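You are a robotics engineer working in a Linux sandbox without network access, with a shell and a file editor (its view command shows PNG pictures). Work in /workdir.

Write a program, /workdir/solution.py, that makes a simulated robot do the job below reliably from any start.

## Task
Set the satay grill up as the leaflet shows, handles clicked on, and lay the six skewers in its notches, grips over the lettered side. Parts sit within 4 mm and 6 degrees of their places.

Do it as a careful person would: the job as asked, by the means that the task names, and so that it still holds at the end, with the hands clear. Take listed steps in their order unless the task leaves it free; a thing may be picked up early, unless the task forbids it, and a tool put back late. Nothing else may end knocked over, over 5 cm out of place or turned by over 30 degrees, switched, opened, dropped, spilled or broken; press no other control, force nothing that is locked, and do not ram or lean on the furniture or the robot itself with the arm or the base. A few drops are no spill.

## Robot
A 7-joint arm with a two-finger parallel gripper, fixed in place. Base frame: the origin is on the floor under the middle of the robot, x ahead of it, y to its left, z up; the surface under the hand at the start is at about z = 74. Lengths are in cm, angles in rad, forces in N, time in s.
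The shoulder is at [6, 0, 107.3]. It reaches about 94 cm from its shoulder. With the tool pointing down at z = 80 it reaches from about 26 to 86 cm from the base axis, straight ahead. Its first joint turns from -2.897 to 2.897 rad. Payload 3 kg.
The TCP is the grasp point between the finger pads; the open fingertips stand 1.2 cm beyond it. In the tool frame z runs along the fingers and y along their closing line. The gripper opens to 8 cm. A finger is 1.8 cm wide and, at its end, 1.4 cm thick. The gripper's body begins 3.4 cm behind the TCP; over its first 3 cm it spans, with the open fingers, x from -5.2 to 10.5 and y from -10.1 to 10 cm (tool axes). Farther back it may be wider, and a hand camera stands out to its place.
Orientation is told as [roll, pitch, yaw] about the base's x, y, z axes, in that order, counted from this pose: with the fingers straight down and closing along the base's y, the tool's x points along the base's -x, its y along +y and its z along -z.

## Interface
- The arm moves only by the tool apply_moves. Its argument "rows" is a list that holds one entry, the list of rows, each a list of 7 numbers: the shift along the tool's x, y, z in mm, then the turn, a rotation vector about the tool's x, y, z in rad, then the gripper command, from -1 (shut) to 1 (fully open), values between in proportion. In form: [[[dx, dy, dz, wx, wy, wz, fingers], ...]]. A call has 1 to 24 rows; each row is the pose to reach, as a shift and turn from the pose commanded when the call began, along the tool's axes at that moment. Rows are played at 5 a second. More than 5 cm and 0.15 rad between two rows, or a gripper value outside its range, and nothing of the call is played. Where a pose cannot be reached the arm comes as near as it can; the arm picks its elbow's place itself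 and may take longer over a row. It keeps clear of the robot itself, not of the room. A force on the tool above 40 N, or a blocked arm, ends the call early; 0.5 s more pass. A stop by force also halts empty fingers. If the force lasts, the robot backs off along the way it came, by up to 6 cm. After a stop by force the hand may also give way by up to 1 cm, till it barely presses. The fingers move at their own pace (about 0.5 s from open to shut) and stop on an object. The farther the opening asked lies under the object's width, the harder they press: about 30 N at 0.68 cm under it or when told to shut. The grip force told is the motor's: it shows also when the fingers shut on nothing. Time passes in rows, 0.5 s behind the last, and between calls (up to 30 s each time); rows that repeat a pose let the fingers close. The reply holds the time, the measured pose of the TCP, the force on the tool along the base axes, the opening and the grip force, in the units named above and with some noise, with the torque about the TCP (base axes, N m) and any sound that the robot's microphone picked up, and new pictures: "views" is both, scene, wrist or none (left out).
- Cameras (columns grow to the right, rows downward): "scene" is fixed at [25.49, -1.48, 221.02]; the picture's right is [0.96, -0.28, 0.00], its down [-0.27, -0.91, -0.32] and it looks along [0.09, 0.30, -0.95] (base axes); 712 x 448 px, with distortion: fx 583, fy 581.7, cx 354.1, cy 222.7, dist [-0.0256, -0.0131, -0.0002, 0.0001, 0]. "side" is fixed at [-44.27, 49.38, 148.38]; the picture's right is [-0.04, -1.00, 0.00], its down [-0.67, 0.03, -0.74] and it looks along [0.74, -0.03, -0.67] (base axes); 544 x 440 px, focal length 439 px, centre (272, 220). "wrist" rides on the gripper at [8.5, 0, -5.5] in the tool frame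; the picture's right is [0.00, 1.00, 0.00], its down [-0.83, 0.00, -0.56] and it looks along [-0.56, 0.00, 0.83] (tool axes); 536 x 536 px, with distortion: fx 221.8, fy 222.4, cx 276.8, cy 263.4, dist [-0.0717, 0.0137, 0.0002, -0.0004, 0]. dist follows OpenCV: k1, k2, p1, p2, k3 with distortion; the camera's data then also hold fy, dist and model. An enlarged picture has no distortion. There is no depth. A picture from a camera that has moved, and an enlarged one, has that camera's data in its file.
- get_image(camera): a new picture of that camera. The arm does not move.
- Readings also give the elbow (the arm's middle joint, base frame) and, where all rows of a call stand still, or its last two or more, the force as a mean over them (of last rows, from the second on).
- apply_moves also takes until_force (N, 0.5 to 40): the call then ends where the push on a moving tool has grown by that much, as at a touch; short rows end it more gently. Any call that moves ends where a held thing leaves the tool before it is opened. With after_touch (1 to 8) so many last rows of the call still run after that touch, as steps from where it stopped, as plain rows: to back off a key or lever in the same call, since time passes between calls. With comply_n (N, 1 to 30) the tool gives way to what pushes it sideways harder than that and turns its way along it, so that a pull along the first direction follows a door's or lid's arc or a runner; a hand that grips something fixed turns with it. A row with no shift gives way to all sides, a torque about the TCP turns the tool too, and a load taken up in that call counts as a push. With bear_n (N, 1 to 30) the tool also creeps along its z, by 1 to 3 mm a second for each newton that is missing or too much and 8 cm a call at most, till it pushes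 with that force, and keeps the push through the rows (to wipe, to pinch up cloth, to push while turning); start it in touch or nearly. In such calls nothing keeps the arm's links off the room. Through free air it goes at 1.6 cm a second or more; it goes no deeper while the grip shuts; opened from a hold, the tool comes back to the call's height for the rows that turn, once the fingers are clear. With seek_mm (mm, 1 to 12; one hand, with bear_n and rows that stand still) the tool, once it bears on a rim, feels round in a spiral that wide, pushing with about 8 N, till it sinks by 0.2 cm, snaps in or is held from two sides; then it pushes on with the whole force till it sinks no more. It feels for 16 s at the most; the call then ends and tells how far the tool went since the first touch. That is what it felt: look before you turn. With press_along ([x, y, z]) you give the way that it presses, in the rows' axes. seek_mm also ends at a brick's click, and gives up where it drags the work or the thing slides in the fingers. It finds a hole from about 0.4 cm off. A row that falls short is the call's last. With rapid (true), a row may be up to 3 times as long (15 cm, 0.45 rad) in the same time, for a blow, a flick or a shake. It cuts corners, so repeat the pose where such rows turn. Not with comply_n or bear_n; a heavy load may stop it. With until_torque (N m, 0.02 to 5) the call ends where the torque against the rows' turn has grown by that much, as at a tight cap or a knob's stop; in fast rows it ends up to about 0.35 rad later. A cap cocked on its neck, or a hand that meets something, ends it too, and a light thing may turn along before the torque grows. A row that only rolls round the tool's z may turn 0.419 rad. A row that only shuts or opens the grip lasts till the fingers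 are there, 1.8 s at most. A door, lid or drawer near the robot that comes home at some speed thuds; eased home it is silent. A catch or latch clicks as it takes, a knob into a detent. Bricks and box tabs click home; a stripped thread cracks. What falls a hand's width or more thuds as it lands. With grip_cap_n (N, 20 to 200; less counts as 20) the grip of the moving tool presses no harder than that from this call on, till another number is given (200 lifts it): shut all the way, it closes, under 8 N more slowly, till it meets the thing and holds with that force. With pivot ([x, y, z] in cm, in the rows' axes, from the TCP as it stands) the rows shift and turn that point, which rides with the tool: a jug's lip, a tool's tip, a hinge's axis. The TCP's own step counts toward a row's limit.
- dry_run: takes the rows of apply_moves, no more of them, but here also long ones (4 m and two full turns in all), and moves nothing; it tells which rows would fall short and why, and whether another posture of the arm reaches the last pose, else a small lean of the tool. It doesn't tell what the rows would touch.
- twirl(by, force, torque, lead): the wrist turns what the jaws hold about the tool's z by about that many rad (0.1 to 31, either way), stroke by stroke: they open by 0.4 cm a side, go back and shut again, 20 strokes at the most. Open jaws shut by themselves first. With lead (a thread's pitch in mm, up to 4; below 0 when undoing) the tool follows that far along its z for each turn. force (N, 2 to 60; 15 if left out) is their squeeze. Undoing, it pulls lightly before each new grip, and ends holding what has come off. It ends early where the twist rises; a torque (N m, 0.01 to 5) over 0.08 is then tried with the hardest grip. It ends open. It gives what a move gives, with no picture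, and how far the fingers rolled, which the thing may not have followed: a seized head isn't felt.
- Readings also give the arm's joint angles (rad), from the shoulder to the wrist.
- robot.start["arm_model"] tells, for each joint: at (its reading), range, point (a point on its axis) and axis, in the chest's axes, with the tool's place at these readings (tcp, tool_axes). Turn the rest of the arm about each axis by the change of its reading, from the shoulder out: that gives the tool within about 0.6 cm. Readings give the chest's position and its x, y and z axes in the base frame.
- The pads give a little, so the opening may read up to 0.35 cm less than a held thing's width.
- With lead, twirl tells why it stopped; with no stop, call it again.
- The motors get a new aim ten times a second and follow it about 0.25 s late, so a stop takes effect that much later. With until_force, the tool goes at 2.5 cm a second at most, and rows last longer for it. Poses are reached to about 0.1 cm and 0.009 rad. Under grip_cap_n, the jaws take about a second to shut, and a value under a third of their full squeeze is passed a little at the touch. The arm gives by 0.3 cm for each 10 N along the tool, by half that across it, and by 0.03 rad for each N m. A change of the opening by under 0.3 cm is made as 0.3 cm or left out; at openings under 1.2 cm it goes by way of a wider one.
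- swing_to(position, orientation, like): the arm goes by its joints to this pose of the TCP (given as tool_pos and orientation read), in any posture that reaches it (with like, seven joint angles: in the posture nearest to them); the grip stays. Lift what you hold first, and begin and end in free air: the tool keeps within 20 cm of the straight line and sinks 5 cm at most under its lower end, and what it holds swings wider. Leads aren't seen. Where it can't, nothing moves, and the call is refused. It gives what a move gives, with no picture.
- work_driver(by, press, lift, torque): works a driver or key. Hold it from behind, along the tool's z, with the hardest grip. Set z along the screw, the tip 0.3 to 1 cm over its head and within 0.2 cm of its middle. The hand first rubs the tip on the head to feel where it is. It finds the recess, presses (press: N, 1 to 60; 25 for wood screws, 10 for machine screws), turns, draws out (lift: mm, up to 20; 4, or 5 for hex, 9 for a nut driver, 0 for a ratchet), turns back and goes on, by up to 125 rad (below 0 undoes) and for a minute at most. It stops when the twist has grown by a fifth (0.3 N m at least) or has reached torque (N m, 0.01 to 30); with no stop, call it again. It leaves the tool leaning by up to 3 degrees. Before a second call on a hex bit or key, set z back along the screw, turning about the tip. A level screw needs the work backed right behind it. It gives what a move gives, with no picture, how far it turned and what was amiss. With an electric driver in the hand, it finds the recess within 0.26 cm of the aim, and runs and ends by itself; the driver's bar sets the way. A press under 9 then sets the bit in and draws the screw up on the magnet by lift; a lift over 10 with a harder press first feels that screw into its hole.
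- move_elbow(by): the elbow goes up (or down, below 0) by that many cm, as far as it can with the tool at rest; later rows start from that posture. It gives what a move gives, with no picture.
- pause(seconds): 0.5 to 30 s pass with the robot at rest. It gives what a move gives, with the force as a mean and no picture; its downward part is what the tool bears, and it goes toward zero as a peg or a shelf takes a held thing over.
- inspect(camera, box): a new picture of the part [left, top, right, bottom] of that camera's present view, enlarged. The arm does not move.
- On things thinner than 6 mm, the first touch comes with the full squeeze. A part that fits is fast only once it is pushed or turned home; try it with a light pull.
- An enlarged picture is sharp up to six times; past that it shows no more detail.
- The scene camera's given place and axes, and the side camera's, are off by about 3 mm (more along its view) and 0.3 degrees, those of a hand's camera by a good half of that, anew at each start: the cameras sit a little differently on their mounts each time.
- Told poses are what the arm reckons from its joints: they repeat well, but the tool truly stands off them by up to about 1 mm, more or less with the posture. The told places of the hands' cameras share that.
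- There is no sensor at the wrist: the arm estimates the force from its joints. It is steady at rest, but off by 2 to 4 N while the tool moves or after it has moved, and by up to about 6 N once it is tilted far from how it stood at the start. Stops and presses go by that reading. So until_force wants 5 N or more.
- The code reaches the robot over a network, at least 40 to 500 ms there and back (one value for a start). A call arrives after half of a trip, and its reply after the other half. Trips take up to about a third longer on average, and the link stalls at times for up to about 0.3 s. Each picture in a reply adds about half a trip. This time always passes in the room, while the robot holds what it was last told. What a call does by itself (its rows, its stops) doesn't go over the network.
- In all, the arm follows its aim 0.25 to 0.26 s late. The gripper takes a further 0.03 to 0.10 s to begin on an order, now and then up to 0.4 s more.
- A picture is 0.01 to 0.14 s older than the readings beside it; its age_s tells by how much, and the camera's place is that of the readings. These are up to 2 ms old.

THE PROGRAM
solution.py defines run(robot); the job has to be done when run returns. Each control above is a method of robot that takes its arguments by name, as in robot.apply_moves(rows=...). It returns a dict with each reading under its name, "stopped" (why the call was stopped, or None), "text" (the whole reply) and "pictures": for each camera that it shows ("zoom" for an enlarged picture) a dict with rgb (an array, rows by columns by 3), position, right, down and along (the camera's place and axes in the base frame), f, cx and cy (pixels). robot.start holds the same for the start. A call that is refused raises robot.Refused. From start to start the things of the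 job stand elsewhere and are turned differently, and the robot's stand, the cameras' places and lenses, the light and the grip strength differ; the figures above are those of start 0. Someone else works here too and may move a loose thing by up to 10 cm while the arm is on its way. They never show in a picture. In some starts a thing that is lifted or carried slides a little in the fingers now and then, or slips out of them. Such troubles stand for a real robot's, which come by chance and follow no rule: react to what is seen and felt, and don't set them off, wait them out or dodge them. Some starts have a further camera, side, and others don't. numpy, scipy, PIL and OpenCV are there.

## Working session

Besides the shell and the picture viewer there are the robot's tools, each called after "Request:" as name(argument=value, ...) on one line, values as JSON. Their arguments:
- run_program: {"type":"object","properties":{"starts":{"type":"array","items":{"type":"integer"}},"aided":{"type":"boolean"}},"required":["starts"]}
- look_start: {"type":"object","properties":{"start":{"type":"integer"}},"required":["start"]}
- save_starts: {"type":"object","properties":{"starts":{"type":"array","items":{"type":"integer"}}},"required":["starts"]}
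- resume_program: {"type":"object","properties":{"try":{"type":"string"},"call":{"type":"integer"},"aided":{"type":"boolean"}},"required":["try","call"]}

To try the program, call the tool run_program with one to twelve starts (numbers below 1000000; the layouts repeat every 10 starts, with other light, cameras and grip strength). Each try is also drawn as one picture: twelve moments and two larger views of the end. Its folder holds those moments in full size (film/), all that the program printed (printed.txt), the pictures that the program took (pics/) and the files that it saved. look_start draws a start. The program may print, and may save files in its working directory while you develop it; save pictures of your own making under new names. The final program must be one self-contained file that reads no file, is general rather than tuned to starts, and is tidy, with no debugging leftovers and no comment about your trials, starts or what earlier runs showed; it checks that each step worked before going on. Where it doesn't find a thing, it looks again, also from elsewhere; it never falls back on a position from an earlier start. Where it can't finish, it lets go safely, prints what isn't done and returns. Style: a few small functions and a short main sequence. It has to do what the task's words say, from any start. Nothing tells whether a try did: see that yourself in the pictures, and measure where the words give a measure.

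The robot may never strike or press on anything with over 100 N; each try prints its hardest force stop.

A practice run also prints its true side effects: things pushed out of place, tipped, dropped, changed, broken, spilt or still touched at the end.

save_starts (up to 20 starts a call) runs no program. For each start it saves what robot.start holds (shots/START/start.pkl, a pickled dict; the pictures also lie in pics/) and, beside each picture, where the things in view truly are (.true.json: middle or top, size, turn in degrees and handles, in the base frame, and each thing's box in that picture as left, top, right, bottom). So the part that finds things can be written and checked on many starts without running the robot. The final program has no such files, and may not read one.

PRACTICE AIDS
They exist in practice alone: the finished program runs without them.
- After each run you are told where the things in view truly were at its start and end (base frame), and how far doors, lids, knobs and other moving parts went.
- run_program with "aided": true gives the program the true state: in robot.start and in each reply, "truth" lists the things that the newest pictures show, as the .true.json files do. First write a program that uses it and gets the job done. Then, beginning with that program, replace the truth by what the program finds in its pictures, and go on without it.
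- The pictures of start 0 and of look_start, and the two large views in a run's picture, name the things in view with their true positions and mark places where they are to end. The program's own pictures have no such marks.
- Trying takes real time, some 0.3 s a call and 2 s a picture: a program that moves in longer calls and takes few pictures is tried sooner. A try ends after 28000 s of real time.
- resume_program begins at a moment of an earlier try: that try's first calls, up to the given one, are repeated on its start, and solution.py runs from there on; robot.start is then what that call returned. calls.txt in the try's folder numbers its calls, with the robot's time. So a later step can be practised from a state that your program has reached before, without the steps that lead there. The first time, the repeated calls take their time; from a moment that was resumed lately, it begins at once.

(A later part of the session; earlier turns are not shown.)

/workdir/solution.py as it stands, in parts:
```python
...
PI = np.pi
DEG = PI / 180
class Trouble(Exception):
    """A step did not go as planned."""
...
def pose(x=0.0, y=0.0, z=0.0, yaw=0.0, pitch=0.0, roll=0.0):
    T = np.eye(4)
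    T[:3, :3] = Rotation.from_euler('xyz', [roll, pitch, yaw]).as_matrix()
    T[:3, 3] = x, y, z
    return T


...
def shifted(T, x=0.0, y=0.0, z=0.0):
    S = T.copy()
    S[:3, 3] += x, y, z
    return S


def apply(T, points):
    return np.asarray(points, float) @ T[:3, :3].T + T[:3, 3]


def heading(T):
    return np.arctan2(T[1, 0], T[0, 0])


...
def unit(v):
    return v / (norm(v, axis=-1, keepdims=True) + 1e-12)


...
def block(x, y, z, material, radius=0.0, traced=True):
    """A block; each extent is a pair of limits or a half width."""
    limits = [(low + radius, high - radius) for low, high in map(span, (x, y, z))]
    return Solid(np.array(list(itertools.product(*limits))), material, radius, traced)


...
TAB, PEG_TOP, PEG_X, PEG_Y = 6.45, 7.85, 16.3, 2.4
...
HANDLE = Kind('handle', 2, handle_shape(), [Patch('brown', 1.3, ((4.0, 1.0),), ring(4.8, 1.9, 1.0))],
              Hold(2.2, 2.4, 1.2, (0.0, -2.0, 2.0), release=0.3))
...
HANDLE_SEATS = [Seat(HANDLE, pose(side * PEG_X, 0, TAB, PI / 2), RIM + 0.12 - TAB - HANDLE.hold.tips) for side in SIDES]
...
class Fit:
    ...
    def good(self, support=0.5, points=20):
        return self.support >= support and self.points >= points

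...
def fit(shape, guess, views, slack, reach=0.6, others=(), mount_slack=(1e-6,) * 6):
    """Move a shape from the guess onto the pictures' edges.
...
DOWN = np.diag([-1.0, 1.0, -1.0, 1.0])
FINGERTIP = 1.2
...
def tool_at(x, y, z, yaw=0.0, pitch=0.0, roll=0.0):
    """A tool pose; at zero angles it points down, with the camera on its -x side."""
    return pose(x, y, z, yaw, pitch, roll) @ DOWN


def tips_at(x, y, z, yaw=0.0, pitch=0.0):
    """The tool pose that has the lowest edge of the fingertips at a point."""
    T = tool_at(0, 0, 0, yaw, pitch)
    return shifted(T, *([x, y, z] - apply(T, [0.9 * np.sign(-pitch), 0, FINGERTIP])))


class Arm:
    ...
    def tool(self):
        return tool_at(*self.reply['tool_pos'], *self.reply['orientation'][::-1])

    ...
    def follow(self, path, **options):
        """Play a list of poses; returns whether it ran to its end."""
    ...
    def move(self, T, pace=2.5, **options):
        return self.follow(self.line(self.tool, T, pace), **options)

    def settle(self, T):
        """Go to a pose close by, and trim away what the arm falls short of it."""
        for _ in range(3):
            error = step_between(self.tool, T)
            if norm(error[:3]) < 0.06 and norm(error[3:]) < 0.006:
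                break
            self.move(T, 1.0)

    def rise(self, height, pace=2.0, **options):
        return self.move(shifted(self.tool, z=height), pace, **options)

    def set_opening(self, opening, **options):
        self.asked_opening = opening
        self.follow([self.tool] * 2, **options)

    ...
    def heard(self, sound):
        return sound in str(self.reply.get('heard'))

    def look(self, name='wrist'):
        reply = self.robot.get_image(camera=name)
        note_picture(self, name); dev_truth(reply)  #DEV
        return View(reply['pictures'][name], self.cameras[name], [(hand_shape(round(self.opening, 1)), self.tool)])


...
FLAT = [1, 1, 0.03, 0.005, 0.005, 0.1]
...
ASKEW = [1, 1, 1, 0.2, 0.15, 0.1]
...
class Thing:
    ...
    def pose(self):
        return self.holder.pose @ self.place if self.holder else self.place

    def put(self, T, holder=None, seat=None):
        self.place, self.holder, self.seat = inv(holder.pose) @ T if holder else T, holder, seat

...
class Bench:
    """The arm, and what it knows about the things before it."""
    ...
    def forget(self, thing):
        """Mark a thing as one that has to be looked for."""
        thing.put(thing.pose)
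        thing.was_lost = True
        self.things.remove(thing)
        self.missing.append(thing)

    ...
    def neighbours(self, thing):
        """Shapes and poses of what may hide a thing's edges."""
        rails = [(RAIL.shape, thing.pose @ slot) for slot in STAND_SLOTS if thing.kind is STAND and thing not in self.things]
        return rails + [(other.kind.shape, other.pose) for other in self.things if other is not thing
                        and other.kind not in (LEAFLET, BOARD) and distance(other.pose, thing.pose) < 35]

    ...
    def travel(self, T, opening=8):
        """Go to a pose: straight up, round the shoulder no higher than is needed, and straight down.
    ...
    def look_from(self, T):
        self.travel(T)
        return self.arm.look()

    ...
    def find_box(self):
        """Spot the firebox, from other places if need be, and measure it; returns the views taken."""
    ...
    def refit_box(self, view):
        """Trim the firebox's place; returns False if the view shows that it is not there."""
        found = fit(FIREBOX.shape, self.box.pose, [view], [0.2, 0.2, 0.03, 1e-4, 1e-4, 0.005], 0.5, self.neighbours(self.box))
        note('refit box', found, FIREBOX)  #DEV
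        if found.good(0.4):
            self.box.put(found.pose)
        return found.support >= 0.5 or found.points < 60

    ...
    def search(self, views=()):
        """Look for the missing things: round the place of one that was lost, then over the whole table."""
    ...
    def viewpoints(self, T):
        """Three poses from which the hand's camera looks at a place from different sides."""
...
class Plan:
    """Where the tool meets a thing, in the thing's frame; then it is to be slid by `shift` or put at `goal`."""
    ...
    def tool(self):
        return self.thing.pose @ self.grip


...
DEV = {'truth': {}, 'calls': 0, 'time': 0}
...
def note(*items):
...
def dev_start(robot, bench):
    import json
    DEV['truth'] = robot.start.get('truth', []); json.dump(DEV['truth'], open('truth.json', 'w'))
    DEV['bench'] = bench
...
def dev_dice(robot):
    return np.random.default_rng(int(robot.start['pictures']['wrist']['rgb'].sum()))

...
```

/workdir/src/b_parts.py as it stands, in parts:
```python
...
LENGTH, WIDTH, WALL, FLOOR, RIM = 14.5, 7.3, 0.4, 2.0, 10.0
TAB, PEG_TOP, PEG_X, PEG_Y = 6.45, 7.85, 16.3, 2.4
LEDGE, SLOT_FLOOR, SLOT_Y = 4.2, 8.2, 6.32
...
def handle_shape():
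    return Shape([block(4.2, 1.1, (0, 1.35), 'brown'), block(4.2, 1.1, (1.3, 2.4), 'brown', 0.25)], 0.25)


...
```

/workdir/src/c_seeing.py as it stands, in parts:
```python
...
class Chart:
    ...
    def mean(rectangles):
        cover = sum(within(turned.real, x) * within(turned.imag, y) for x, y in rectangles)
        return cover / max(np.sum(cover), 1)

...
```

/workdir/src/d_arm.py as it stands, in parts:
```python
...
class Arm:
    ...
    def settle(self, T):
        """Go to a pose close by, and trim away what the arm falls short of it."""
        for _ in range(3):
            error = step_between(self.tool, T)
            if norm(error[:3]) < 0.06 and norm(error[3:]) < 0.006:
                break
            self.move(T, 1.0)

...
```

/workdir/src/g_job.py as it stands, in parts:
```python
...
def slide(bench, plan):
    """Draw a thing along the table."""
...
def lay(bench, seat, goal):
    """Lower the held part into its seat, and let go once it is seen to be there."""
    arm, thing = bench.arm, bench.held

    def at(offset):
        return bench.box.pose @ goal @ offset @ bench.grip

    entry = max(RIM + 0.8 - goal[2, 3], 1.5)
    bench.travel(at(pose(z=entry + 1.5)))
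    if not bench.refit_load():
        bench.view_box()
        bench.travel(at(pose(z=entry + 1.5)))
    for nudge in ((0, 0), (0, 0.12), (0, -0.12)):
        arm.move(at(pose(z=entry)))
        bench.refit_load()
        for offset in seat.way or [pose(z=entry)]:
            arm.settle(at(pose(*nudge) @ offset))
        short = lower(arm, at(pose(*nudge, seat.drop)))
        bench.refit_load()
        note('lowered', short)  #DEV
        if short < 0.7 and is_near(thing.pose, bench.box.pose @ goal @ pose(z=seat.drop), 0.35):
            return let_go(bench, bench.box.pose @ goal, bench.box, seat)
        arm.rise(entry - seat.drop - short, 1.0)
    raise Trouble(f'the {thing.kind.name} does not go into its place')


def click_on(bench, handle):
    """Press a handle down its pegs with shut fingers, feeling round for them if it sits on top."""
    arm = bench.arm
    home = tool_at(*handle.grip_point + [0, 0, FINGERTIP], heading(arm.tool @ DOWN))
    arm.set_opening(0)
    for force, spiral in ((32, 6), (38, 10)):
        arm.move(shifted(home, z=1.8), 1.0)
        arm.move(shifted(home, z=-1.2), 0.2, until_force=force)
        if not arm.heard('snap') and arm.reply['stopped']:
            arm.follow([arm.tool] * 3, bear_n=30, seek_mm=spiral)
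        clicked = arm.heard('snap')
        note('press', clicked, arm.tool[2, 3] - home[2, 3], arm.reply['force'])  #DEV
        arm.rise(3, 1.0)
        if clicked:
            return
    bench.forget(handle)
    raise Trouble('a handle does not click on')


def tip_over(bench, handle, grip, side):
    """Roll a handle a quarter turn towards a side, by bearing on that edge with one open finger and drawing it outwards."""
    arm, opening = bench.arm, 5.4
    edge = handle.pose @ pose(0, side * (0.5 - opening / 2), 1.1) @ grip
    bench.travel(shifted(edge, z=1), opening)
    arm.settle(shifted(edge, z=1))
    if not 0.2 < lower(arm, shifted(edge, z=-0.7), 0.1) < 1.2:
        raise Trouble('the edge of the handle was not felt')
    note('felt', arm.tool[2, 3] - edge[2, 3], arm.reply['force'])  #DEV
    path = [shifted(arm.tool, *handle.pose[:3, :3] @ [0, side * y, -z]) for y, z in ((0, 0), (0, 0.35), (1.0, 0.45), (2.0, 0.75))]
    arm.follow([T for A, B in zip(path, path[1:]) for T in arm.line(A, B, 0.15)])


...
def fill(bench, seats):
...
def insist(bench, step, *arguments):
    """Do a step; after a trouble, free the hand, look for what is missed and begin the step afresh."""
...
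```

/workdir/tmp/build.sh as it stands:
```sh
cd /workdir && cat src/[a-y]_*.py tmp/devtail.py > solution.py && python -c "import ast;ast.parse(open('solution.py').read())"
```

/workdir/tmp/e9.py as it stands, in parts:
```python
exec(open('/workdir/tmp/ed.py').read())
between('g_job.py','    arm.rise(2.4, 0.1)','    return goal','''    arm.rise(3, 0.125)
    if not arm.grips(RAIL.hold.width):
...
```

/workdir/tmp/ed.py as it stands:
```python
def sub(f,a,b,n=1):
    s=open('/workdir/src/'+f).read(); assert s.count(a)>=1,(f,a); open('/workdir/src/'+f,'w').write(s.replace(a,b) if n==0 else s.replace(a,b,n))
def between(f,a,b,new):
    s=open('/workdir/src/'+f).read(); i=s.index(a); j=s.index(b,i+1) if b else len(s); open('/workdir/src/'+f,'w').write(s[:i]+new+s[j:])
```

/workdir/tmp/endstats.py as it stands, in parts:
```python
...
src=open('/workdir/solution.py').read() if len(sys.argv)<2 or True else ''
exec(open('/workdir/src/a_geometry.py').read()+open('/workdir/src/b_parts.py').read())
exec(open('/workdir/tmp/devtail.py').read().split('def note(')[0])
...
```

View /workdir/tmp/a.png

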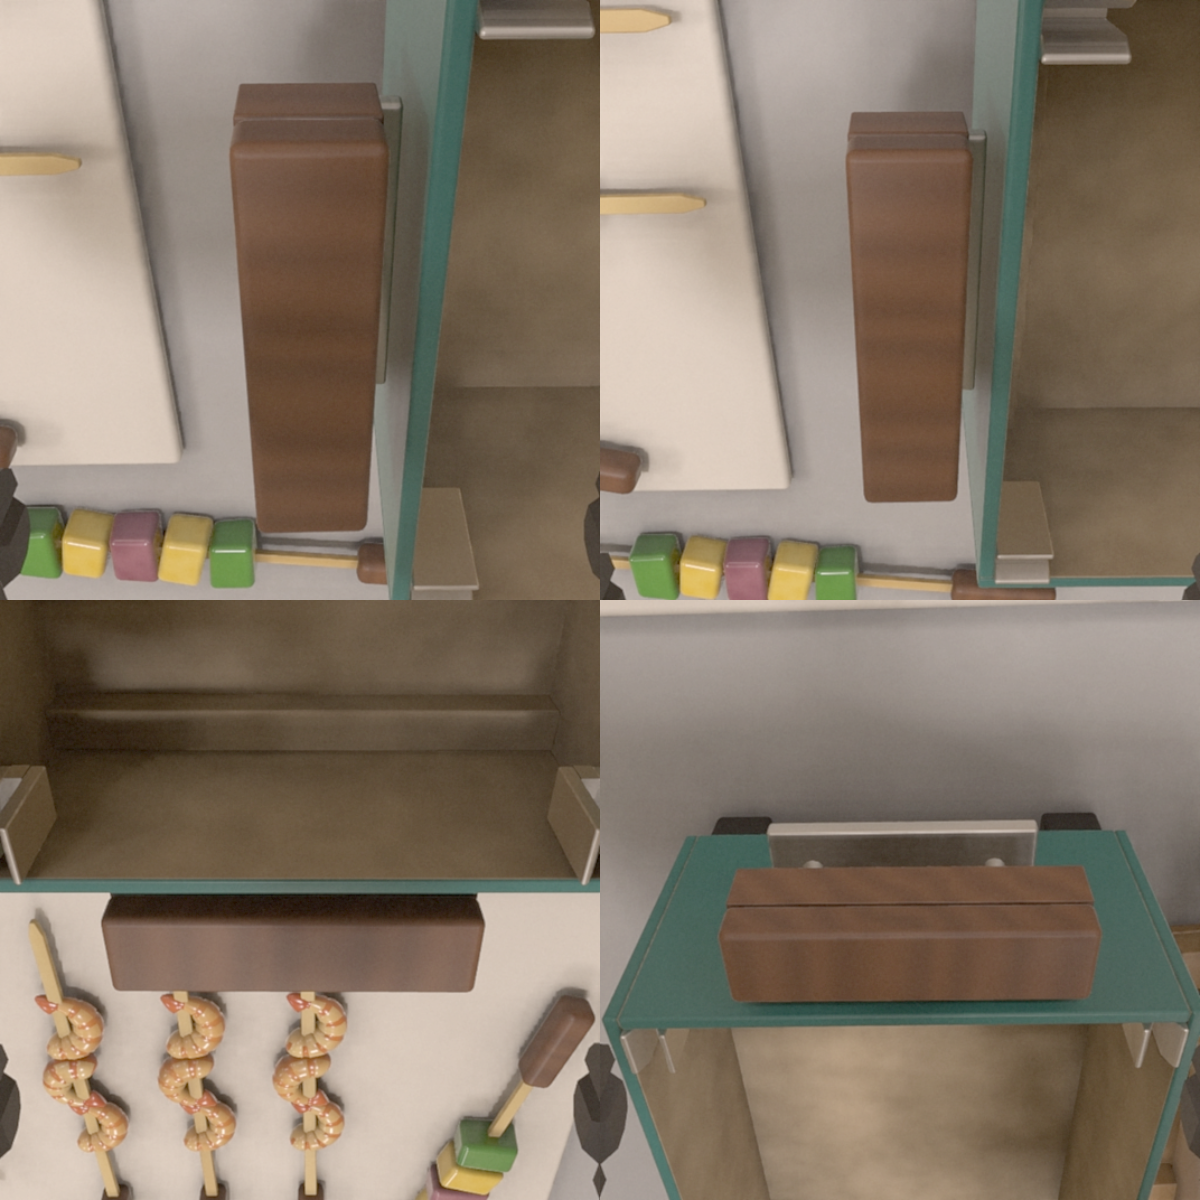

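```bash
cd /workdir; python - <<'EOF'
exec(open('/workdir/tmp/ed.py').read())
between('g_job.py','def click_on','def tip_over','''def press_home(bench, handle):
    """Press a handle down its pegs with shut fingers; returns whether it clicked."""
    arm = bench.arm
    home = tool_at(*handle.grip_point + [0, 0, FINGERTIP], heading(arm.tool @ DOWN))
    arm.set_opening(0)
    arm.move(shifted(home, z=1.8), 1.0)
    arm.move(shifted(home, z=-1.2), 0.2, until_force=32)
    if not arm.heard('snap') and arm.tool[2, 3] < home[2, 3] + 1:
        arm.follow([arm.tool] * 8, bear_n=30)
    clicked = arm.heard('snap')
    note('press', clicked, arm.tool[2, 3] - home[2, 3], arm.reply['force'])  #DEV
    arm.rise(3, 1.0)
    return clicked


def centre_on_pegs(bench, handle, overshoot):
    """Look how a handle sits on top of its pegs, and draw it along with a fingertip until it can drop onto them."""
    arm, seat, place = bench.arm, handle.seat, handle.place
    arm.set_opening(8)
    view = arm.look()
    bench.refit_box(view)
    found = fit(HANDLE.shape, shifted(handle.pose, z=PEG_TOP - TAB), [view], FLAT, 1.0, bench.neighbours(handle))
    note('ON PEGS', found, HANDLE, 'off', inv(handle.pose) @ found.pose)  #DEV
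    if not found.good(0.5):
        return False
    shift = (handle.pose - found.pose)[:2, 3]
    plan = Plan(handle, inv(found.pose) @ tips_at(*apply(found.pose, [0, 0, HANDLE.hold.top]), heading(arm.tool @ DOWN)), 0.0,
                shift=shift + overshoot * unit(shift))
    goal = handle.pose
    handle.put(found.pose)
    arm.asked_opening = 0
    arm.settle(shifted(plan.tool, z=0.8))
    slide(bench, plan)
    handle.put(goal, bench.box, seat)
    return True


def click_on(bench, handle):
    for overshoot in (0.15, 0.25, 0.1, 0.35, 0.2):
        if press_home(bench, handle):
            return
        if not centre_on_pegs(bench, handle, overshoot):
            break
    bench.forget(handle)
    raise Trouble('a handle does not click on')


''')
EOF
cat > tmp/x8.py <<'EOF'
def run(robot):
    bench = Bench(robot); dev_start(robot, bench); dice = dev_dice(robot)
    global let_go; real = let_go
    def let_go(bench, T, holder=None, seat=None):
        if seat:
            a = dice.uniform(0, 2 * PI); r = dice.uniform(0.22, 0.4); yaw = dice.uniform(-2, 2)
            note('OFFSET', np.array([r * np.cos(a), r * np.sin(a), yaw]))
            bench.arm.settle(shifted(bench.arm.tool, *T[:3, :3] @ [r * np.cos(a), r * np.sin(a), 0]) @ pose(yaw=yaw * DEG))
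        real(bench, T, holder, seat)
    bench.search(bench.find_box())
    try:
        fill(bench, HANDLE_SEATS)
    except Trouble as t: note('STOPPED', t)
    note('END', [(t['centre'][2], t['tilt']) for t in robot.get_image(camera='scene')['truth'] if 'handle' in t['name']])
EOF
sh tmp/build.sh; cat tmp/x8.py >> solution.py
```

```text
(no output)
```

Request:
run_program(starts=[20,21,22,23,24,25], aided=true)

```text
start 20: the program ran to its end; ended at 207 s after 137 calls; force stops 0; side effects: none; picture: runs/048_start20/film.png
truly, at the start (base frame, cm): grill firebox middle [39.8, 41.1, 79.1], turned -46.0 degrees; fire grate middle [20.2, 57.0, 76.2], turned 46.0 degrees; charcoal log middle [9.3, 65.1, 75.7], turned 103.0 degrees; charcoal log middle [36.2, 80.6, 75.7], turned 87.0 degrees; charcoal log middle [12.3, 75.1, 75.7], turned -147.0 degrees; charcoal log middle [23.5, 80.1, 75.7], turned 25.0 degrees; notched rail middle [27.5, 29.0, 76.3], turned -41.0 degrees; notched rail middle [30.3, 32.3, 76.3], turned -41.0 degrees; shrimp skewer middle [47.5, 7.2, 75.4], turned -123.0 degrees; vegetable skewer middle [72.4, 19.7, 75.6], turned -150.0 degrees; shrimp skewer middle [56.6, 9.7, 75.5], turned 45.0 degrees; shrimp skewer middle [60.2, 13.3, 75.5], turned 45.0 degrees; vegetable skewer middle [67.7, 38.6, 74.8], turned -143.0 degrees; shrimp skewer middle [63.8, 16.9, 75.5], turned 45.0 degrees; grill handle middle [-5.2, 65.8, 75.2], turned -88.0 degrees; grill handle middle [3.4, 53.8, 75.2], turned 150.0 degrees
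truly, at the end (base frame, cm): grill firebox middle [39.8, 41.1, 79.1], turned -46.0 degrees; fire grate middle [20.2, 57.0, 76.2], turned 46.0 degrees; charcoal log middle [9.3, 65.1, 75.7], turned 103.0 degrees; charcoal log middle [36.2, 80.6, 75.7], turned 87.0 degrees; charcoal log middle [12.3, 75.1, 75.7], turned -147.0 degrees; charcoal log middle [23.5, 80.1, 75.7], turned 25.0 degrees; notched rail middle [27.5, 29.0, 76.3], turned -41.0 degrees; notched rail middle [30.3, 32.3, 76.3], turned -41.0 degrees; shrimp skewer middle [47.5, 7.2, 75.4], turned -123.0 degrees; vegetable skewer middle [72.4, 19.7, 75.6], turned -150.0 degrees; shrimp skewer middle [56.6, 9.7, 75.5], turned 45.0 degrees; shrimp skewer middle [60.2, 13.3, 75.5], turned 45.0 degrees; vegetable skewer middle [67.7, 38.6, 74.8], turned -143.0 degrees; shrimp skewer middle [63.8, 16.9, 75.5], turned 45.0 degrees; grill handle middle [51.4, 29.5, 82.6], turned -41.0 degrees; grill handle middle [28.4, 52.8, 81.7], turned 133.0 degrees

start 21: the program ran to its end; ended at 120 s after 57 calls; force stops 0; side effects: sg box is still touched; picture: runs/048_start21/film.png
truly, at the start (base frame, cm): grill firebox middle [55.6, 33.3, 79.1], turned -47.0 degrees; fire grate middle [35.1, 54.7, 76.2], turned 60.0 degrees; charcoal log middle [18.4, 62.1, 75.7], turned -41.0 degrees; charcoal log middle [37.6, 77.9, 75.7], turned -71.0 degrees; charcoal log middle [22.8, 72.0, 75.7], turned 49.0 degrees; charcoal log middle [55.1, 50.7, 75.7], turned -134.0 degrees; notched rail middle [42.2, 22.3, 76.3], turned -46.0 degrees; notched rail middle [45.4, 25.4, 76.3], turned -46.0 degrees; shrimp skewer middle [64.1, -4.0, 75.1], turned -128.0 degrees; vegetable skewer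 middle [81.6, 13.4, 75.6], turned 45.0 degrees; shrimp skewer middle [70.7, 2.6, 75.5], turned 45.0 degrees; shrimp skewer middle [74.4, 6.2, 75.5], turned 45.0 degrees; vegetable skewer middle [86.1, 15.4, 75.6], turned -132.0 degrees; shrimp skewer middle [78.0, 9.8, 75.5], turned 45.0 degrees; grill handle middle [9.8, 56.2, 75.2], turned 31.0 degrees; grill handle middle [18.1, 44.9, 75.2], turned 59.0 degrees
truly, at the end (base frame, cm): grill firebox middle [57.5, 31.4, 79.1], turned -47.0 degrees; fire grate middle [35.1, 54.7, 76.2], turned 60.0 degrees; charcoal log middle [18.4, 62.1, 75.7], turned -41.0 degrees; charcoal log middle [37.6, 77.9, 75.7], turned -71.0 degrees; charcoal log middle [22.8, 72.0, 75.7], turned 49.0 degrees; charcoal log middle [55.1, 50.7, 75.7], turned -134.0 degrees; notched rail middle [42.2, 22.3, 76.3], turned -46.0 degrees; notched rail middle [45.4, 25.4, 76.3], turned -46.0 degrees; shrimp skewer middle [64.1, -4.0, 75.1], turned -128.0 degrees; vegetable skewer middle [81.6, 13.4, 75.6], turned 45.0 degrees; shrimp skewer middle [70.7, 2.6, 75.5], turned 45.0 degrees; shrimp skewer middle [74.4, 6.2, 75.5], turned 45.0 degrees; vegetable skewer middle [86.1, 15.4, 75.6], turned -132.0 degrees; shrimp skewer middle [78.0, 9.8, 75.5], turned 45.0 degrees; grill handle middle [9.8, 56.2, 75.2], turned 31.0 degrees; grill handle middle [41.3, 49.0, 75.1], turned -48.0 degrees

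start 22: the program ran to its end; ended at 136 s after 74 calls; force stops 0; side effects: sg box is still touched; picture: runs/048_start22/film.png
truly, at the start (base frame, cm): grill firebox middle [46.8, 34.4, 79.1], turned -51.0 degrees; fire grate middle [28.2, 53.8, 76.2], turned 49.0 degrees; charcoal log middle [5.3, 55.6, 75.7], turned -61.0 degrees; charcoal log middle [43.1, 79.4, 75.7], turned -140.0 degrees; charcoal log middle [37.4, 74.4, 75.7], turned -138.0 degrees; charcoal log middle [58.0, 48.3, 75.7], turned 3.0 degrees; notched rail middle [37.1, 17.5, 76.3], turned -50.0 degrees; notched rail middle [40.4, 20.3, 76.3], turned -50.0 degrees; shrimp skewer middle [58.3, -5.4, 75.1], turned -142.0 degrees; vegetable skewer middle [75.6, 11.9, 75.6], turned 40.0 degrees; shrimp skewer middle [63.8, 2.1, 75.5], turned 40.0 degrees; shrimp skewer middle [67.7, 5.4, 75.5], turned 40.0 degrees; vegetable skewer middle [72.2, 37.4, 74.8], turned -136.0 degrees; shrimp skewer middle [71.7, 8.7, 75.5], turned 40.0 degrees; grill handle middle [16.0, 39.3, 75.2], turned 79.0 degrees; grill handle middle [17.9, 60.5, 75.2], turned 118.0 degrees
truly, at the end (base frame, cm):

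start 23: the program ran to its end; ended at 137 s after 75 calls; force stops 0; side effects: none; picture: runs/048_start23/film.png
truly, at the start (base frame, cm): grill firebox middle [52.0, 14.6, 79.1], turned -92.0 degrees; fire grate middle [53.0, 41.7, 76.2], turned 0.0 degrees; charcoal log middle [44.5, 60.5, 75.7], turned -143.0 degrees; charcoal log middle [71.4, 32.0, 75.7], turned 77.0 degrees; charcoal log middle [56.3, 57.9, 75.7], turned -175.0 degrees; charcoal log middle [66.7, 57.7, 75.7], turned 74.0 degrees; notched rail middle [35.3, 18.3, 76.3], turned -91.0 degrees; notched rail middle [39.7, 18.2, 76.3], turned -91.0 degrees; shrimp skewer middle [36.0, -12.8, 75.5], turned 2.0 degrees; vegetable skewer middle [69.2, 13.7, 74.8], turned -163.0 degrees; shrimp skewer middle [42.3, -18.3, 75.5], turned -3.0 degrees; shrimp skewer middle [47.4, -18.5, 75.5], turned -3.0 degrees; vegetable skewer middle [60.3, -21.4, 75.6], turned 2.0 degrees; shrimp skewer middle [52.5, -18.7, 75.5], turned -3.0 degrees; grill handle middle [34.4, 48.6, 75.2], turned -21.0 degrees; grill handle middle [33.1, 63.1, 75.2], turned 53.0 degrees
truly, at the end (base frame, cm): grill firebox middle [52.0, 14.6, 79.1], turned -92.0 degrees; fire grate middle [53.0, 41.7, 76.2], turned 0.0 degrees; charcoal log middle [44.5, 60.5, 75.7], turned -143.0 degrees; charcoal log middle [71.4, 32.0, 75.7], turned 77.0 degrees; charcoal log middle [56.3, 57.9, 75.7], turned -175.0 degrees; charcoal log middle [66.7, 57.7, 75.7], turned 74.0 degrees; notched rail middle [35.3, 18.3, 76.3], turned -91.0 degrees; notched rail middle [39.7, 18.2, 76.3], turned -91.0 degrees; shrimp skewer middle [36.0, -12.8, 75.5], turned 2.0 degrees; vegetable skewer middle [69.2, 13.7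, 74.8], turned -163.0 degrees; shrimp skewer middle [42.3, -18.3, 75.5], turned -3.0 degrees; shrimp skewer middle [47.4, -18.5, 75.5], turned -3.0 degrees; vegetable skewer middle [60.3, -21.4, 75.6], turned 2.0 degrees; shrimp skewer middle [52.5, -18.7, 75.5], turned -3.0 degrees; grill handle middle [52.5, 30.9, 81.7], turned -92.0 degrees; grill handle middle [51.6, -1.7, 81.7], turned -92.0 degrees

start 24: the program ran to its end; ended at 183 s after 90 calls; force stops 1, the hardest at 40 N; side effects: sg box is still touched; picture: runs/048_start24/film.png
truly, at the start (base frame, cm): grill firebox middle [58.7, 22.5, 79.1], turned -41.0 degrees; fire grate middle [37.7, 39.0, 76.2], turned 48.0 degrees; charcoal log middle [16.9, 55.0, 75.7], turned -80.0 degrees; charcoal log middle [42.0, 71.8, 75.7], turned -67.0 degrees; charcoal log middle [33.5, 63.1, 75.7], turned 123.0 degrees; charcoal log middle [29.2, 50.2, 75.7], turned -68.0 degrees; notched rail middle [42.2, 8.3, 76.3], turned -49.0 degrees; notched rail middle [45.5, 11.2, 76.3], turned -49.0 degrees; shrimp skewer middle [61.3, -14.3, 75.2], turned -135.0 degrees; vegetable skewer middle [82.6, -1.9, 75.6], turned 45.0 degrees; shrimp skewer middle [71.8, -12.7, 75.5], turned 45.0 degrees; shrimp skewer middle [75.4, -9.1, 75.5], turned 45.0 degrees; vegetable skewer middle [86.2, 1.7, 75.6], turned 45.0 degrees; shrimp skewer middle [79.0, -5.5, 75.5], turned 45.0 degrees; grill handle middle [13.9, 40.1, 75.2], turned -78.0 degrees; grill handle middle [25.9, 24.2, 75.2], turned -106.0 degrees
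truly, at the end (base frame, cm): grill firebox middle [56.4, 24.6, 79.1], turned -41.0 degrees; fire grate middle [37.7, 39.0, 76.2], turned 48.0 degrees; charcoal log middle [16.9, 55.0, 75.7], turned -80.0 degrees; charcoal log middle [42.0, 71.8, 75.7], turned -67.0 degrees; charcoal log middle [33.5, 63.1, 75.7], turned 123.0 degrees; charcoal log middle [29.2, 50.2, 75.7], turned -68.0 degrees; notched rail middle [42.2, 8.3, 76.3], turned -49.0 degrees; notched rail middle [45.5, 11.2, 76.3], turned -49.0 degrees; shrimp skewer middle [61.3, -14.3, 75.2], turned -135.0 degrees; vegetable skewer middle [82.6, -1.9, 75.6], turned 45.0 degrees; shrimp skewer middle [71.8, -12.7, 75.5], turned 45.0 degrees; shrimp skewer middle [75.4, -9.1, 75.5], turned 45.0 degrees; vegetable skewer middle [86.2, 1.7, 75.6], turned 45.0 degrees; shrimp skewer middle [79.0, -5.5, 75.5], turned 45.0 degrees; grill handle middle [73.3, 10.5, 75.2], turned -48.0 degrees; grill handle middle [44.1, 35.4, 81.7], turned 138.0 degrees

start 25: the program ran to its end; ended at 108 s after 58 calls; force stops 0; side effects: sg box is still touched; picture: runs/048_start25/film.png
truly, at the start (base frame, cm): grill firebox middle [47.7, 41.4, 79.1], turned -40.0 degrees; fire grate middle [31.5, 60.9, 76.2], turned 46.0 degrees; charcoal log middle [5.0, 70.5, 75.7], turned -13.0 degrees; charcoal log middle [19.4, 74.0, 75.7], turned -112.0 degrees; charcoal log middle [51.3, 59.7, 75.7], turned -41.0 degrees; charcoal log middle [44.1, 78.2, 75.7], turned -141.0 degrees; notched rail middle [33.6, 29.8, 76.3], turned -44.0 degrees; notched rail middle [36.6, 33.0, 76.3], turned -44.0 degrees; shrimp skewer middle [60.2, 1.9, 75.5], turned 45.0 degrees; vegetable skewer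 middle [74.5, 16.4, 75.6], turned 45.0 degrees; shrimp skewer middle [63.8, 5.5, 75.5], turned 45.0 degrees; shrimp skewer middle [67.3, 9.2, 75.5], turned 45.0 degrees; vegetable skewer middle [82.7, 22.6, 75.4], turned -103.0 degrees; shrimp skewer middle [70.9, 12.8, 75.5], turned 45.0 degrees; grill handle middle [9.2, 56.0, 75.2], turned 76.0 degrees; grill handle middle [18.1, 43.9, 75.2], turned 54.0 degrees
truly, at the end (base frame, cm): grill firebox middle [49.9, 39.7, 79.1], turned -40.0 degrees; fire grate middle [31.5, 60.9, 76.2], turned 46.0 degrees; charcoal log middle [5.0, 70.5, 75.7], turned -13.0 degrees; charcoal log middle [19.4, 74.0, 75.7], turned -112.0 degrees; charcoal log middle [51.3, 59.7, 75.7], turned -41.0 degrees; charcoal log middle [44.1, 78.2, 75.7], turned -141.0 degrees; notched rail middle [33.6, 29.8, 76.3], turned -44.0 degrees; notched rail middle [36.6, 33.0, 76.3], turned -44.0 degrees; shrimp skewer middle [60.2, 1.9, 75.5], turned 45.0 degrees; vegetable skewer middle [74.5, 16.4, 75.6], turned 45.0 degrees; shrimp skewer middle [63.8, 5.5, 75.5], turned 45.0 degrees; shrimp skewer middle [67.3, 9.2, 75.5], turned 45.0 degrees; vegetable skewer middle [82.7, 22.6, 75.4], turned -103.0 degrees; shrimp skewer middle [70.9, 12.8, 75.5], turned 45.0 degrees; grill handle middle [9.2, 56.0, 75.2], turned 76.0 degrees; grill handle middle [31.1, 55.8, 76.4], turned -134.0 degrees
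```

```bash
cd /workdir; for d in runs/048_start*; do echo "== $d"; grep -E "TROUBLE|END|OFFSET|STOPPED|passed its limit|press|ON PEGS" $d/log.txt | sed -E 's/ON PEGS \[[^]]*\]/ON PEGS/' | cut -c1-170 | head -24; grep -A12 Traceback $d/printed.txt | tail -5; done
```

```text
== runs/048_start20
[46 92s] OFFSET [0.19 -0.18 -1.17]
[54 103s] press True 0.061 [-2.1, -6.6, 26.2]
[75 128s] OFFSET [0.26 -0.15 -1.]
[81 136s] press False 1.186 [0.2, -2.0, 4.5]
[84 139s] ON PEGS s=0.55 n=133 err=[-1.3 -0.3 0.6 -1.] tilt=12 handle off [-1.02 -0.56 1.4 3.24 0. 0.]
[92 151s] press False 1.147 [0.3, 0.4, 3.0]
[95 154s] ON PEGS s=0.59 n=133 err=[-1.4 -0.2 0.6 -1.1] tilt=13 handle off [-1.02 -0.55 1.4 3.13 0.01 0.]
[104 167s] press False 1.144 [0.3, 0.7, 4.4]
[107 169s] ON PEGS s=0.59 n=133 err=[0. -0.2 0.6 -0.9] tilt=12 handle off [0.25 -0.42 1.4 3.29 0. 0.01]
[115 181s] press False 1.132 [0.1, -1.0, 4.7]
[118 184s] ON PEGS s=0.80 n=133 err=[0. -0.1 0.6 0.1] tilt=10 handle off [0.26 -0.25 1.4 4.29 0. 0.01]
[128 198s] press False 1.056 [0.3, -0.6, 3.8]
[131 201s] ON PEGS s=0.77 n=133 err=[-0.1 -0.1 0.6 -1.1] tilt=9 handle off [0.27 -0.19 1.4 4.04 0. 0.02]
[136 207s] STOPPED a handle does not click on
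[136 207s] END [(82.6, 9), (81.7, 0)]
== runs/048_start21
[44 100s] OFFSET [0.28 0.16 -0.8]
[53 115s] press False -1.839 [-6.7, -5.8, 29.9]
[56 118s] ON PEGS s=0.00 n=133 err=[0. -4.9 8. 0.6] tilt=90 handle off [0. 0. 1.4 0. 0. 0.]
[56 118s] STOPPED a handle does not click on
[56 118s] END [(75.2, 0), (75.1, 90)]
== runs/048_start22
[41 92s] OFFSET [0.09 -0.33 1.67]
[47 101s] press True 0.011 [0.7, -2.3, 7.3]
[63 121s] OFFSET [0.06 -0.22 -0.18]
[70 133s] press False -2.393 [2.4, -11.3, 29.9]
[73 135s] ON PEGS s=0.05 n=133 err=[1.2 -0.5 -1.1 0.2] handle off [-1.33 0.36 1.4 0.28 0.01 0.]
[73 135s] STOPPED a handle does not click on
[73 135s] END []
== runs/048_start23
[40 91s] OFFSET [0.26 -0.29 -0.95]
[46 100s] press True 0.089 [-4.7, -6.3, 29.2]
[67 126s] OFFSET [0.21 0.09 -1.06]
[73 136s] press True 0.039 [0.2, 1.0, 1.5]
[74 137s] END [(81.7, 0), (81.7, 0)]
== runs/048_start24
[43 106s] OFFSET [0.13 -0.19 -0.43]
[50 119s] press True 0.045 [-6.6, -5.1, 27.0]
[68 147s] OFFSET [0.31 0.09 1.73]
[74 157s] reply stopped in row 10: the force on the tool passed its limit at 40 N (the readings are from after the stop); the commanded pose is now the measured one at [7
[74 157s] press False 1.360 [1.6, 0.3, 0.8]
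[77 161s] ON PEGS s=0.99 n=134 err=[0. 0. 0.1 0.2] handle off [0.41 -0.11 1.4 -1.12 0.02 0.04]
[86 179s] press False -2.359 [-1.6, -10.0, 29.5]
[89 182s] ON PEGS s=0.10 n=113 err=[-1.4 2.4 7.9 16.8] handle off [-0.58 -0.02 1.4 9.45 0.01 0.]
[89 182s] STOPPED a handle does not click on
[89 182s] END [(75.2, 0), (81.7, 0)]
== runs/048_start25
[45 92s] OFFSET [-0.06 0.3 -0.69]
[54 105s] press False -1.882 [-6.9, -5.4, 29.3]
[57 108s] ON PEGS s=0.00 n=101 err=[5.1 0. 6.7 -86.9] tilt=89 handle off [0. 0.5 1.4 -0.76 0. 0.]
[57 108s] STOPPED a handle does not click on
[57 108s] END [(75.2, 0), (76.4, 89)]
```

```bash
cd /workdir; cat > tmp/t50.py <<'EOF'
exec(open('/workdir/tmp/dev.py').read())
import re
rows=[]
for d in sorted(glob.glob('/workdir/runs/03[5-9]_start*')+glob.glob('/workdir/runs/04[0-6]_start*')):
    if not os.path.exists(d+'/truths.txt') or not os.path.exists(d+'/log.txt'): continue
    T=dict(json.loads(l) for l in open(d+'/truths.txt')); looks={r[0]:r for r in map(json.loads,open(d+'/looks.txt'))}
    L=open(d+'/log.txt').read().split('\n')
    finals=[t for c in sorted(T)[::-1] for t in T[c] if 'handle' in t['name'] and abs(t['centre'][2]-81.7)<0.06 and t['tilt']==0]
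    for i,l in enumerate(L):
        m=re.match(r'\[(\d+) \d+s\] press (\w+)',l)
        if not m: continue
        s=[x for x in L[max(0,i-8):i] if ' sits ' in x]
        if not s: continue
        c=int(re.match(r'\[(\d+)',s[-1]).group(1))
        if int(m.group(1))-c>6 or c not in T or c not in looks: continue
        sits=np.array(re.findall(r'-?\d+\.\d*',s[-1].split('sits')[1]),float)
        tool=np.array(looks[c][3]); h=[t for t in T[c] if 'handle' in t['name'] and norm(np.array(t['centre'][:2])-tool[:2,3])<3]
        f=[t for t in finals if norm(np.array(t['centre'][:2])-tool[:2,3])<3]
        if not h or not f: continue
        st=looks[c][6]; B=np.array(st['things'][0][1]); out=unit((tool[:3,3]-B[:3,3])[:2]); out=np.sign(out@B[:2,0])*B[:2,0]
        cam=unit(tool[:2,0]); dlt=np.array(h[0]['centre'][:2])-f[-1]['centre'][:2]
        H=tool@inv(np.array(st['grip'])); sw=H[:2,:2]@sits[:2]
        rows.append([dlt@cam,dlt@out,sw@cam,sw@out,(h[0]['yaw']-f[-1]['yaw']+90)%180-90,h[0]['tilt']])
        if norm(dlt)>0.18: print(d[-12:],c,np.array(rows[-1]))
R=np.array(rows); print(len(R)); print('mean',R.mean(0)); print('sd',R.std(0))
print('corr',np.corrcoef(R[:,0],R[:,2])[0,1],np.corrcoef(R[:,1],R[:,3])[0,1], 'resid sd',(R[:,:2]-R[:,2:4]).std(0),(R[:,:2]-R[:,2:4]).mean(0))
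EOF
python tmp/t50.py
```

```text
/039_start84 39 [0.13 0.15 0.04 0.03 0.   0.  ]
/039_start85 72 [0.22 0.05 0.07 0.03 0.   0.  ]
/040_start93 69 [ 0.2   0.11  0.03  0.05 -1.    0.  ]
/045_start22 82 [0.24 0.19 0.06 0.1  0.   0.  ]
/046_start27 86 [0.12 0.16 0.03 0.03 0.   1.  ]
/046_start28 83 [0.21 0.09 0.07 0.   0.   0.  ]
66
mean [ 0.08  0.04 -0.   -0.   -0.18  0.29]
sd [0.07 0.05 0.04 0.04 0.69 0.45]
corr 0.5976065060743286 0.529479753780029 resid sd [0.05 0.04] [0.08 0.04]
```

```bash
cd /workdir; python - <<'EOF'
exec(open('/workdir/tmp/ed.py').read())
between('g_job.py','def press_home','def tip_over','''def press_home(bench, handle, force):
    """Press a handle down its pegs with shut fingers; returns whether it clicked."""
    arm = bench.arm
    home = tool_at(*handle.grip_point + [0, 0, FINGERTIP], heading(arm.tool @ DOWN))
    arm.set_opening(0)
    arm.move(shifted(home, z=1.8), 1.0)
    arm.move(shifted(home, z=-1.2), 0.2, until_force=force)
    clicked = arm.heard('snap')
    note('press', clicked, arm.tool[2, 3] - home[2, 3], arm.reply['force'])  #DEV
    arm.rise(3, 1.0)
    return clicked


def draw_over_pegs(bench, handle):
    """Look whether a handle sits on top of its pegs, and if so draw the hole that is further off over its peg."""
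    arm, goal, seat, yaw = bench.arm, handle.pose, handle.seat, heading(bench.arm.tool @ DOWN)
    views = [bench.look_from(T) for T in bench.viewpoints(goal)]
    found = fit(HANDLE.shape, shifted(goal, z=PEG_TOP - TAB), views, ASKEW, 1.5, bench.neighbours(handle))
    note('ON PEGS', found, HANDLE, 'off', inv(goal) @ found.pose)  #DEV
    if not found.good(0.6):
        return False
    shifts = {x: ((goal - found.pose) @ [x, 0, 0, 1])[:2] for x in (-PEG_Y, PEG_Y)}
    x = max(shifts, key=lambda x: norm(shifts[x]))
    tool = tips_at(*apply(found.pose, [x, 0, HANDLE.hold.top]), yaw)
    bench.travel(shifted(tool, z=0.8), 0)
    arm.settle(shifted(tool, z=0.8))
    slide(bench, Plan(handle, inv(goal) @ tool, 0.0, shift=shifts[x] + 0.1 * unit(shifts[x])))
    handle.put(goal, bench.box, seat)
    return True


def click_on(bench, handle):
    for force in (32, 36, 36, 38, 38, 38):
        if press_home(bench, handle, force):
            return
        if not draw_over_pegs(bench, handle):
            break
    bench.forget(handle)
    raise Trouble('a handle does not click on')


''')
sub('g_job.py','''            return let_go(bench, bench.box.pose @ goal, bench.box, seat)
''','''            if seat.drop > 1:
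                arm.settle(at(pose(z=seat.drop + max(short, 0))))
            return let_go(bench, bench.box.pose @ goal, bench.box, seat)
''')
sub('d_arm.py','norm(error[:3]) < 0.06','norm(error[:3]) < 0.05')
sub('b_parts.py','6.45, 7.85, 16.3, 2.4','6.45, 7.85, 16.26, 2.4')
sub('b_parts.py',"block(4.2, 1.1, (0, 1.35), 'brown'), block(4.2, 1.1, (1.3, 2.4)","block(4.13, 1.1, (0, 1.35), 'brown'), block(4.13, 1.1, (1.3, 2.4)")
EOF
cat > tmp/x8.py <<'EOF'
def run(robot):
    bench = Bench(robot); dev_start(robot, bench); dice = dev_dice(robot)
    global let_go; real = let_go; done = set()
    def let_go(bench, T, holder=None, seat=None):
        if seat:
            bench.arm.look(); note('RELEASE')
        if seat and seat not in done:
            done.add(seat)
            x = dice.uniform(0.28, 0.4) * dice.choice([-1, 1]); y = dice.uniform(-0.15, 0.15); yaw = dice.uniform(-1.5, 1.5)
            note('OFFSET', np.array([x, y, yaw]))
            bench.arm.settle(shifted(bench.arm.tool, *T[:3, :3] @ [x, y, 0]) @ pose(yaw=yaw * DEG))
        real(bench, T, holder, seat)
    bench.search(bench.find_box())
    try:
        insist(bench, fill, HANDLE_SEATS)
    except Trouble as t: note('STOPPED', t)
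    note('END', [(t['centre'][2], t['tilt']) for t in robot.get_image(camera='scene')['truth'] if 'handle' in t['name']])
EOF
sh tmp/build.sh; cat tmp/x8.py >> solution.py
```

```text
(no output)
```

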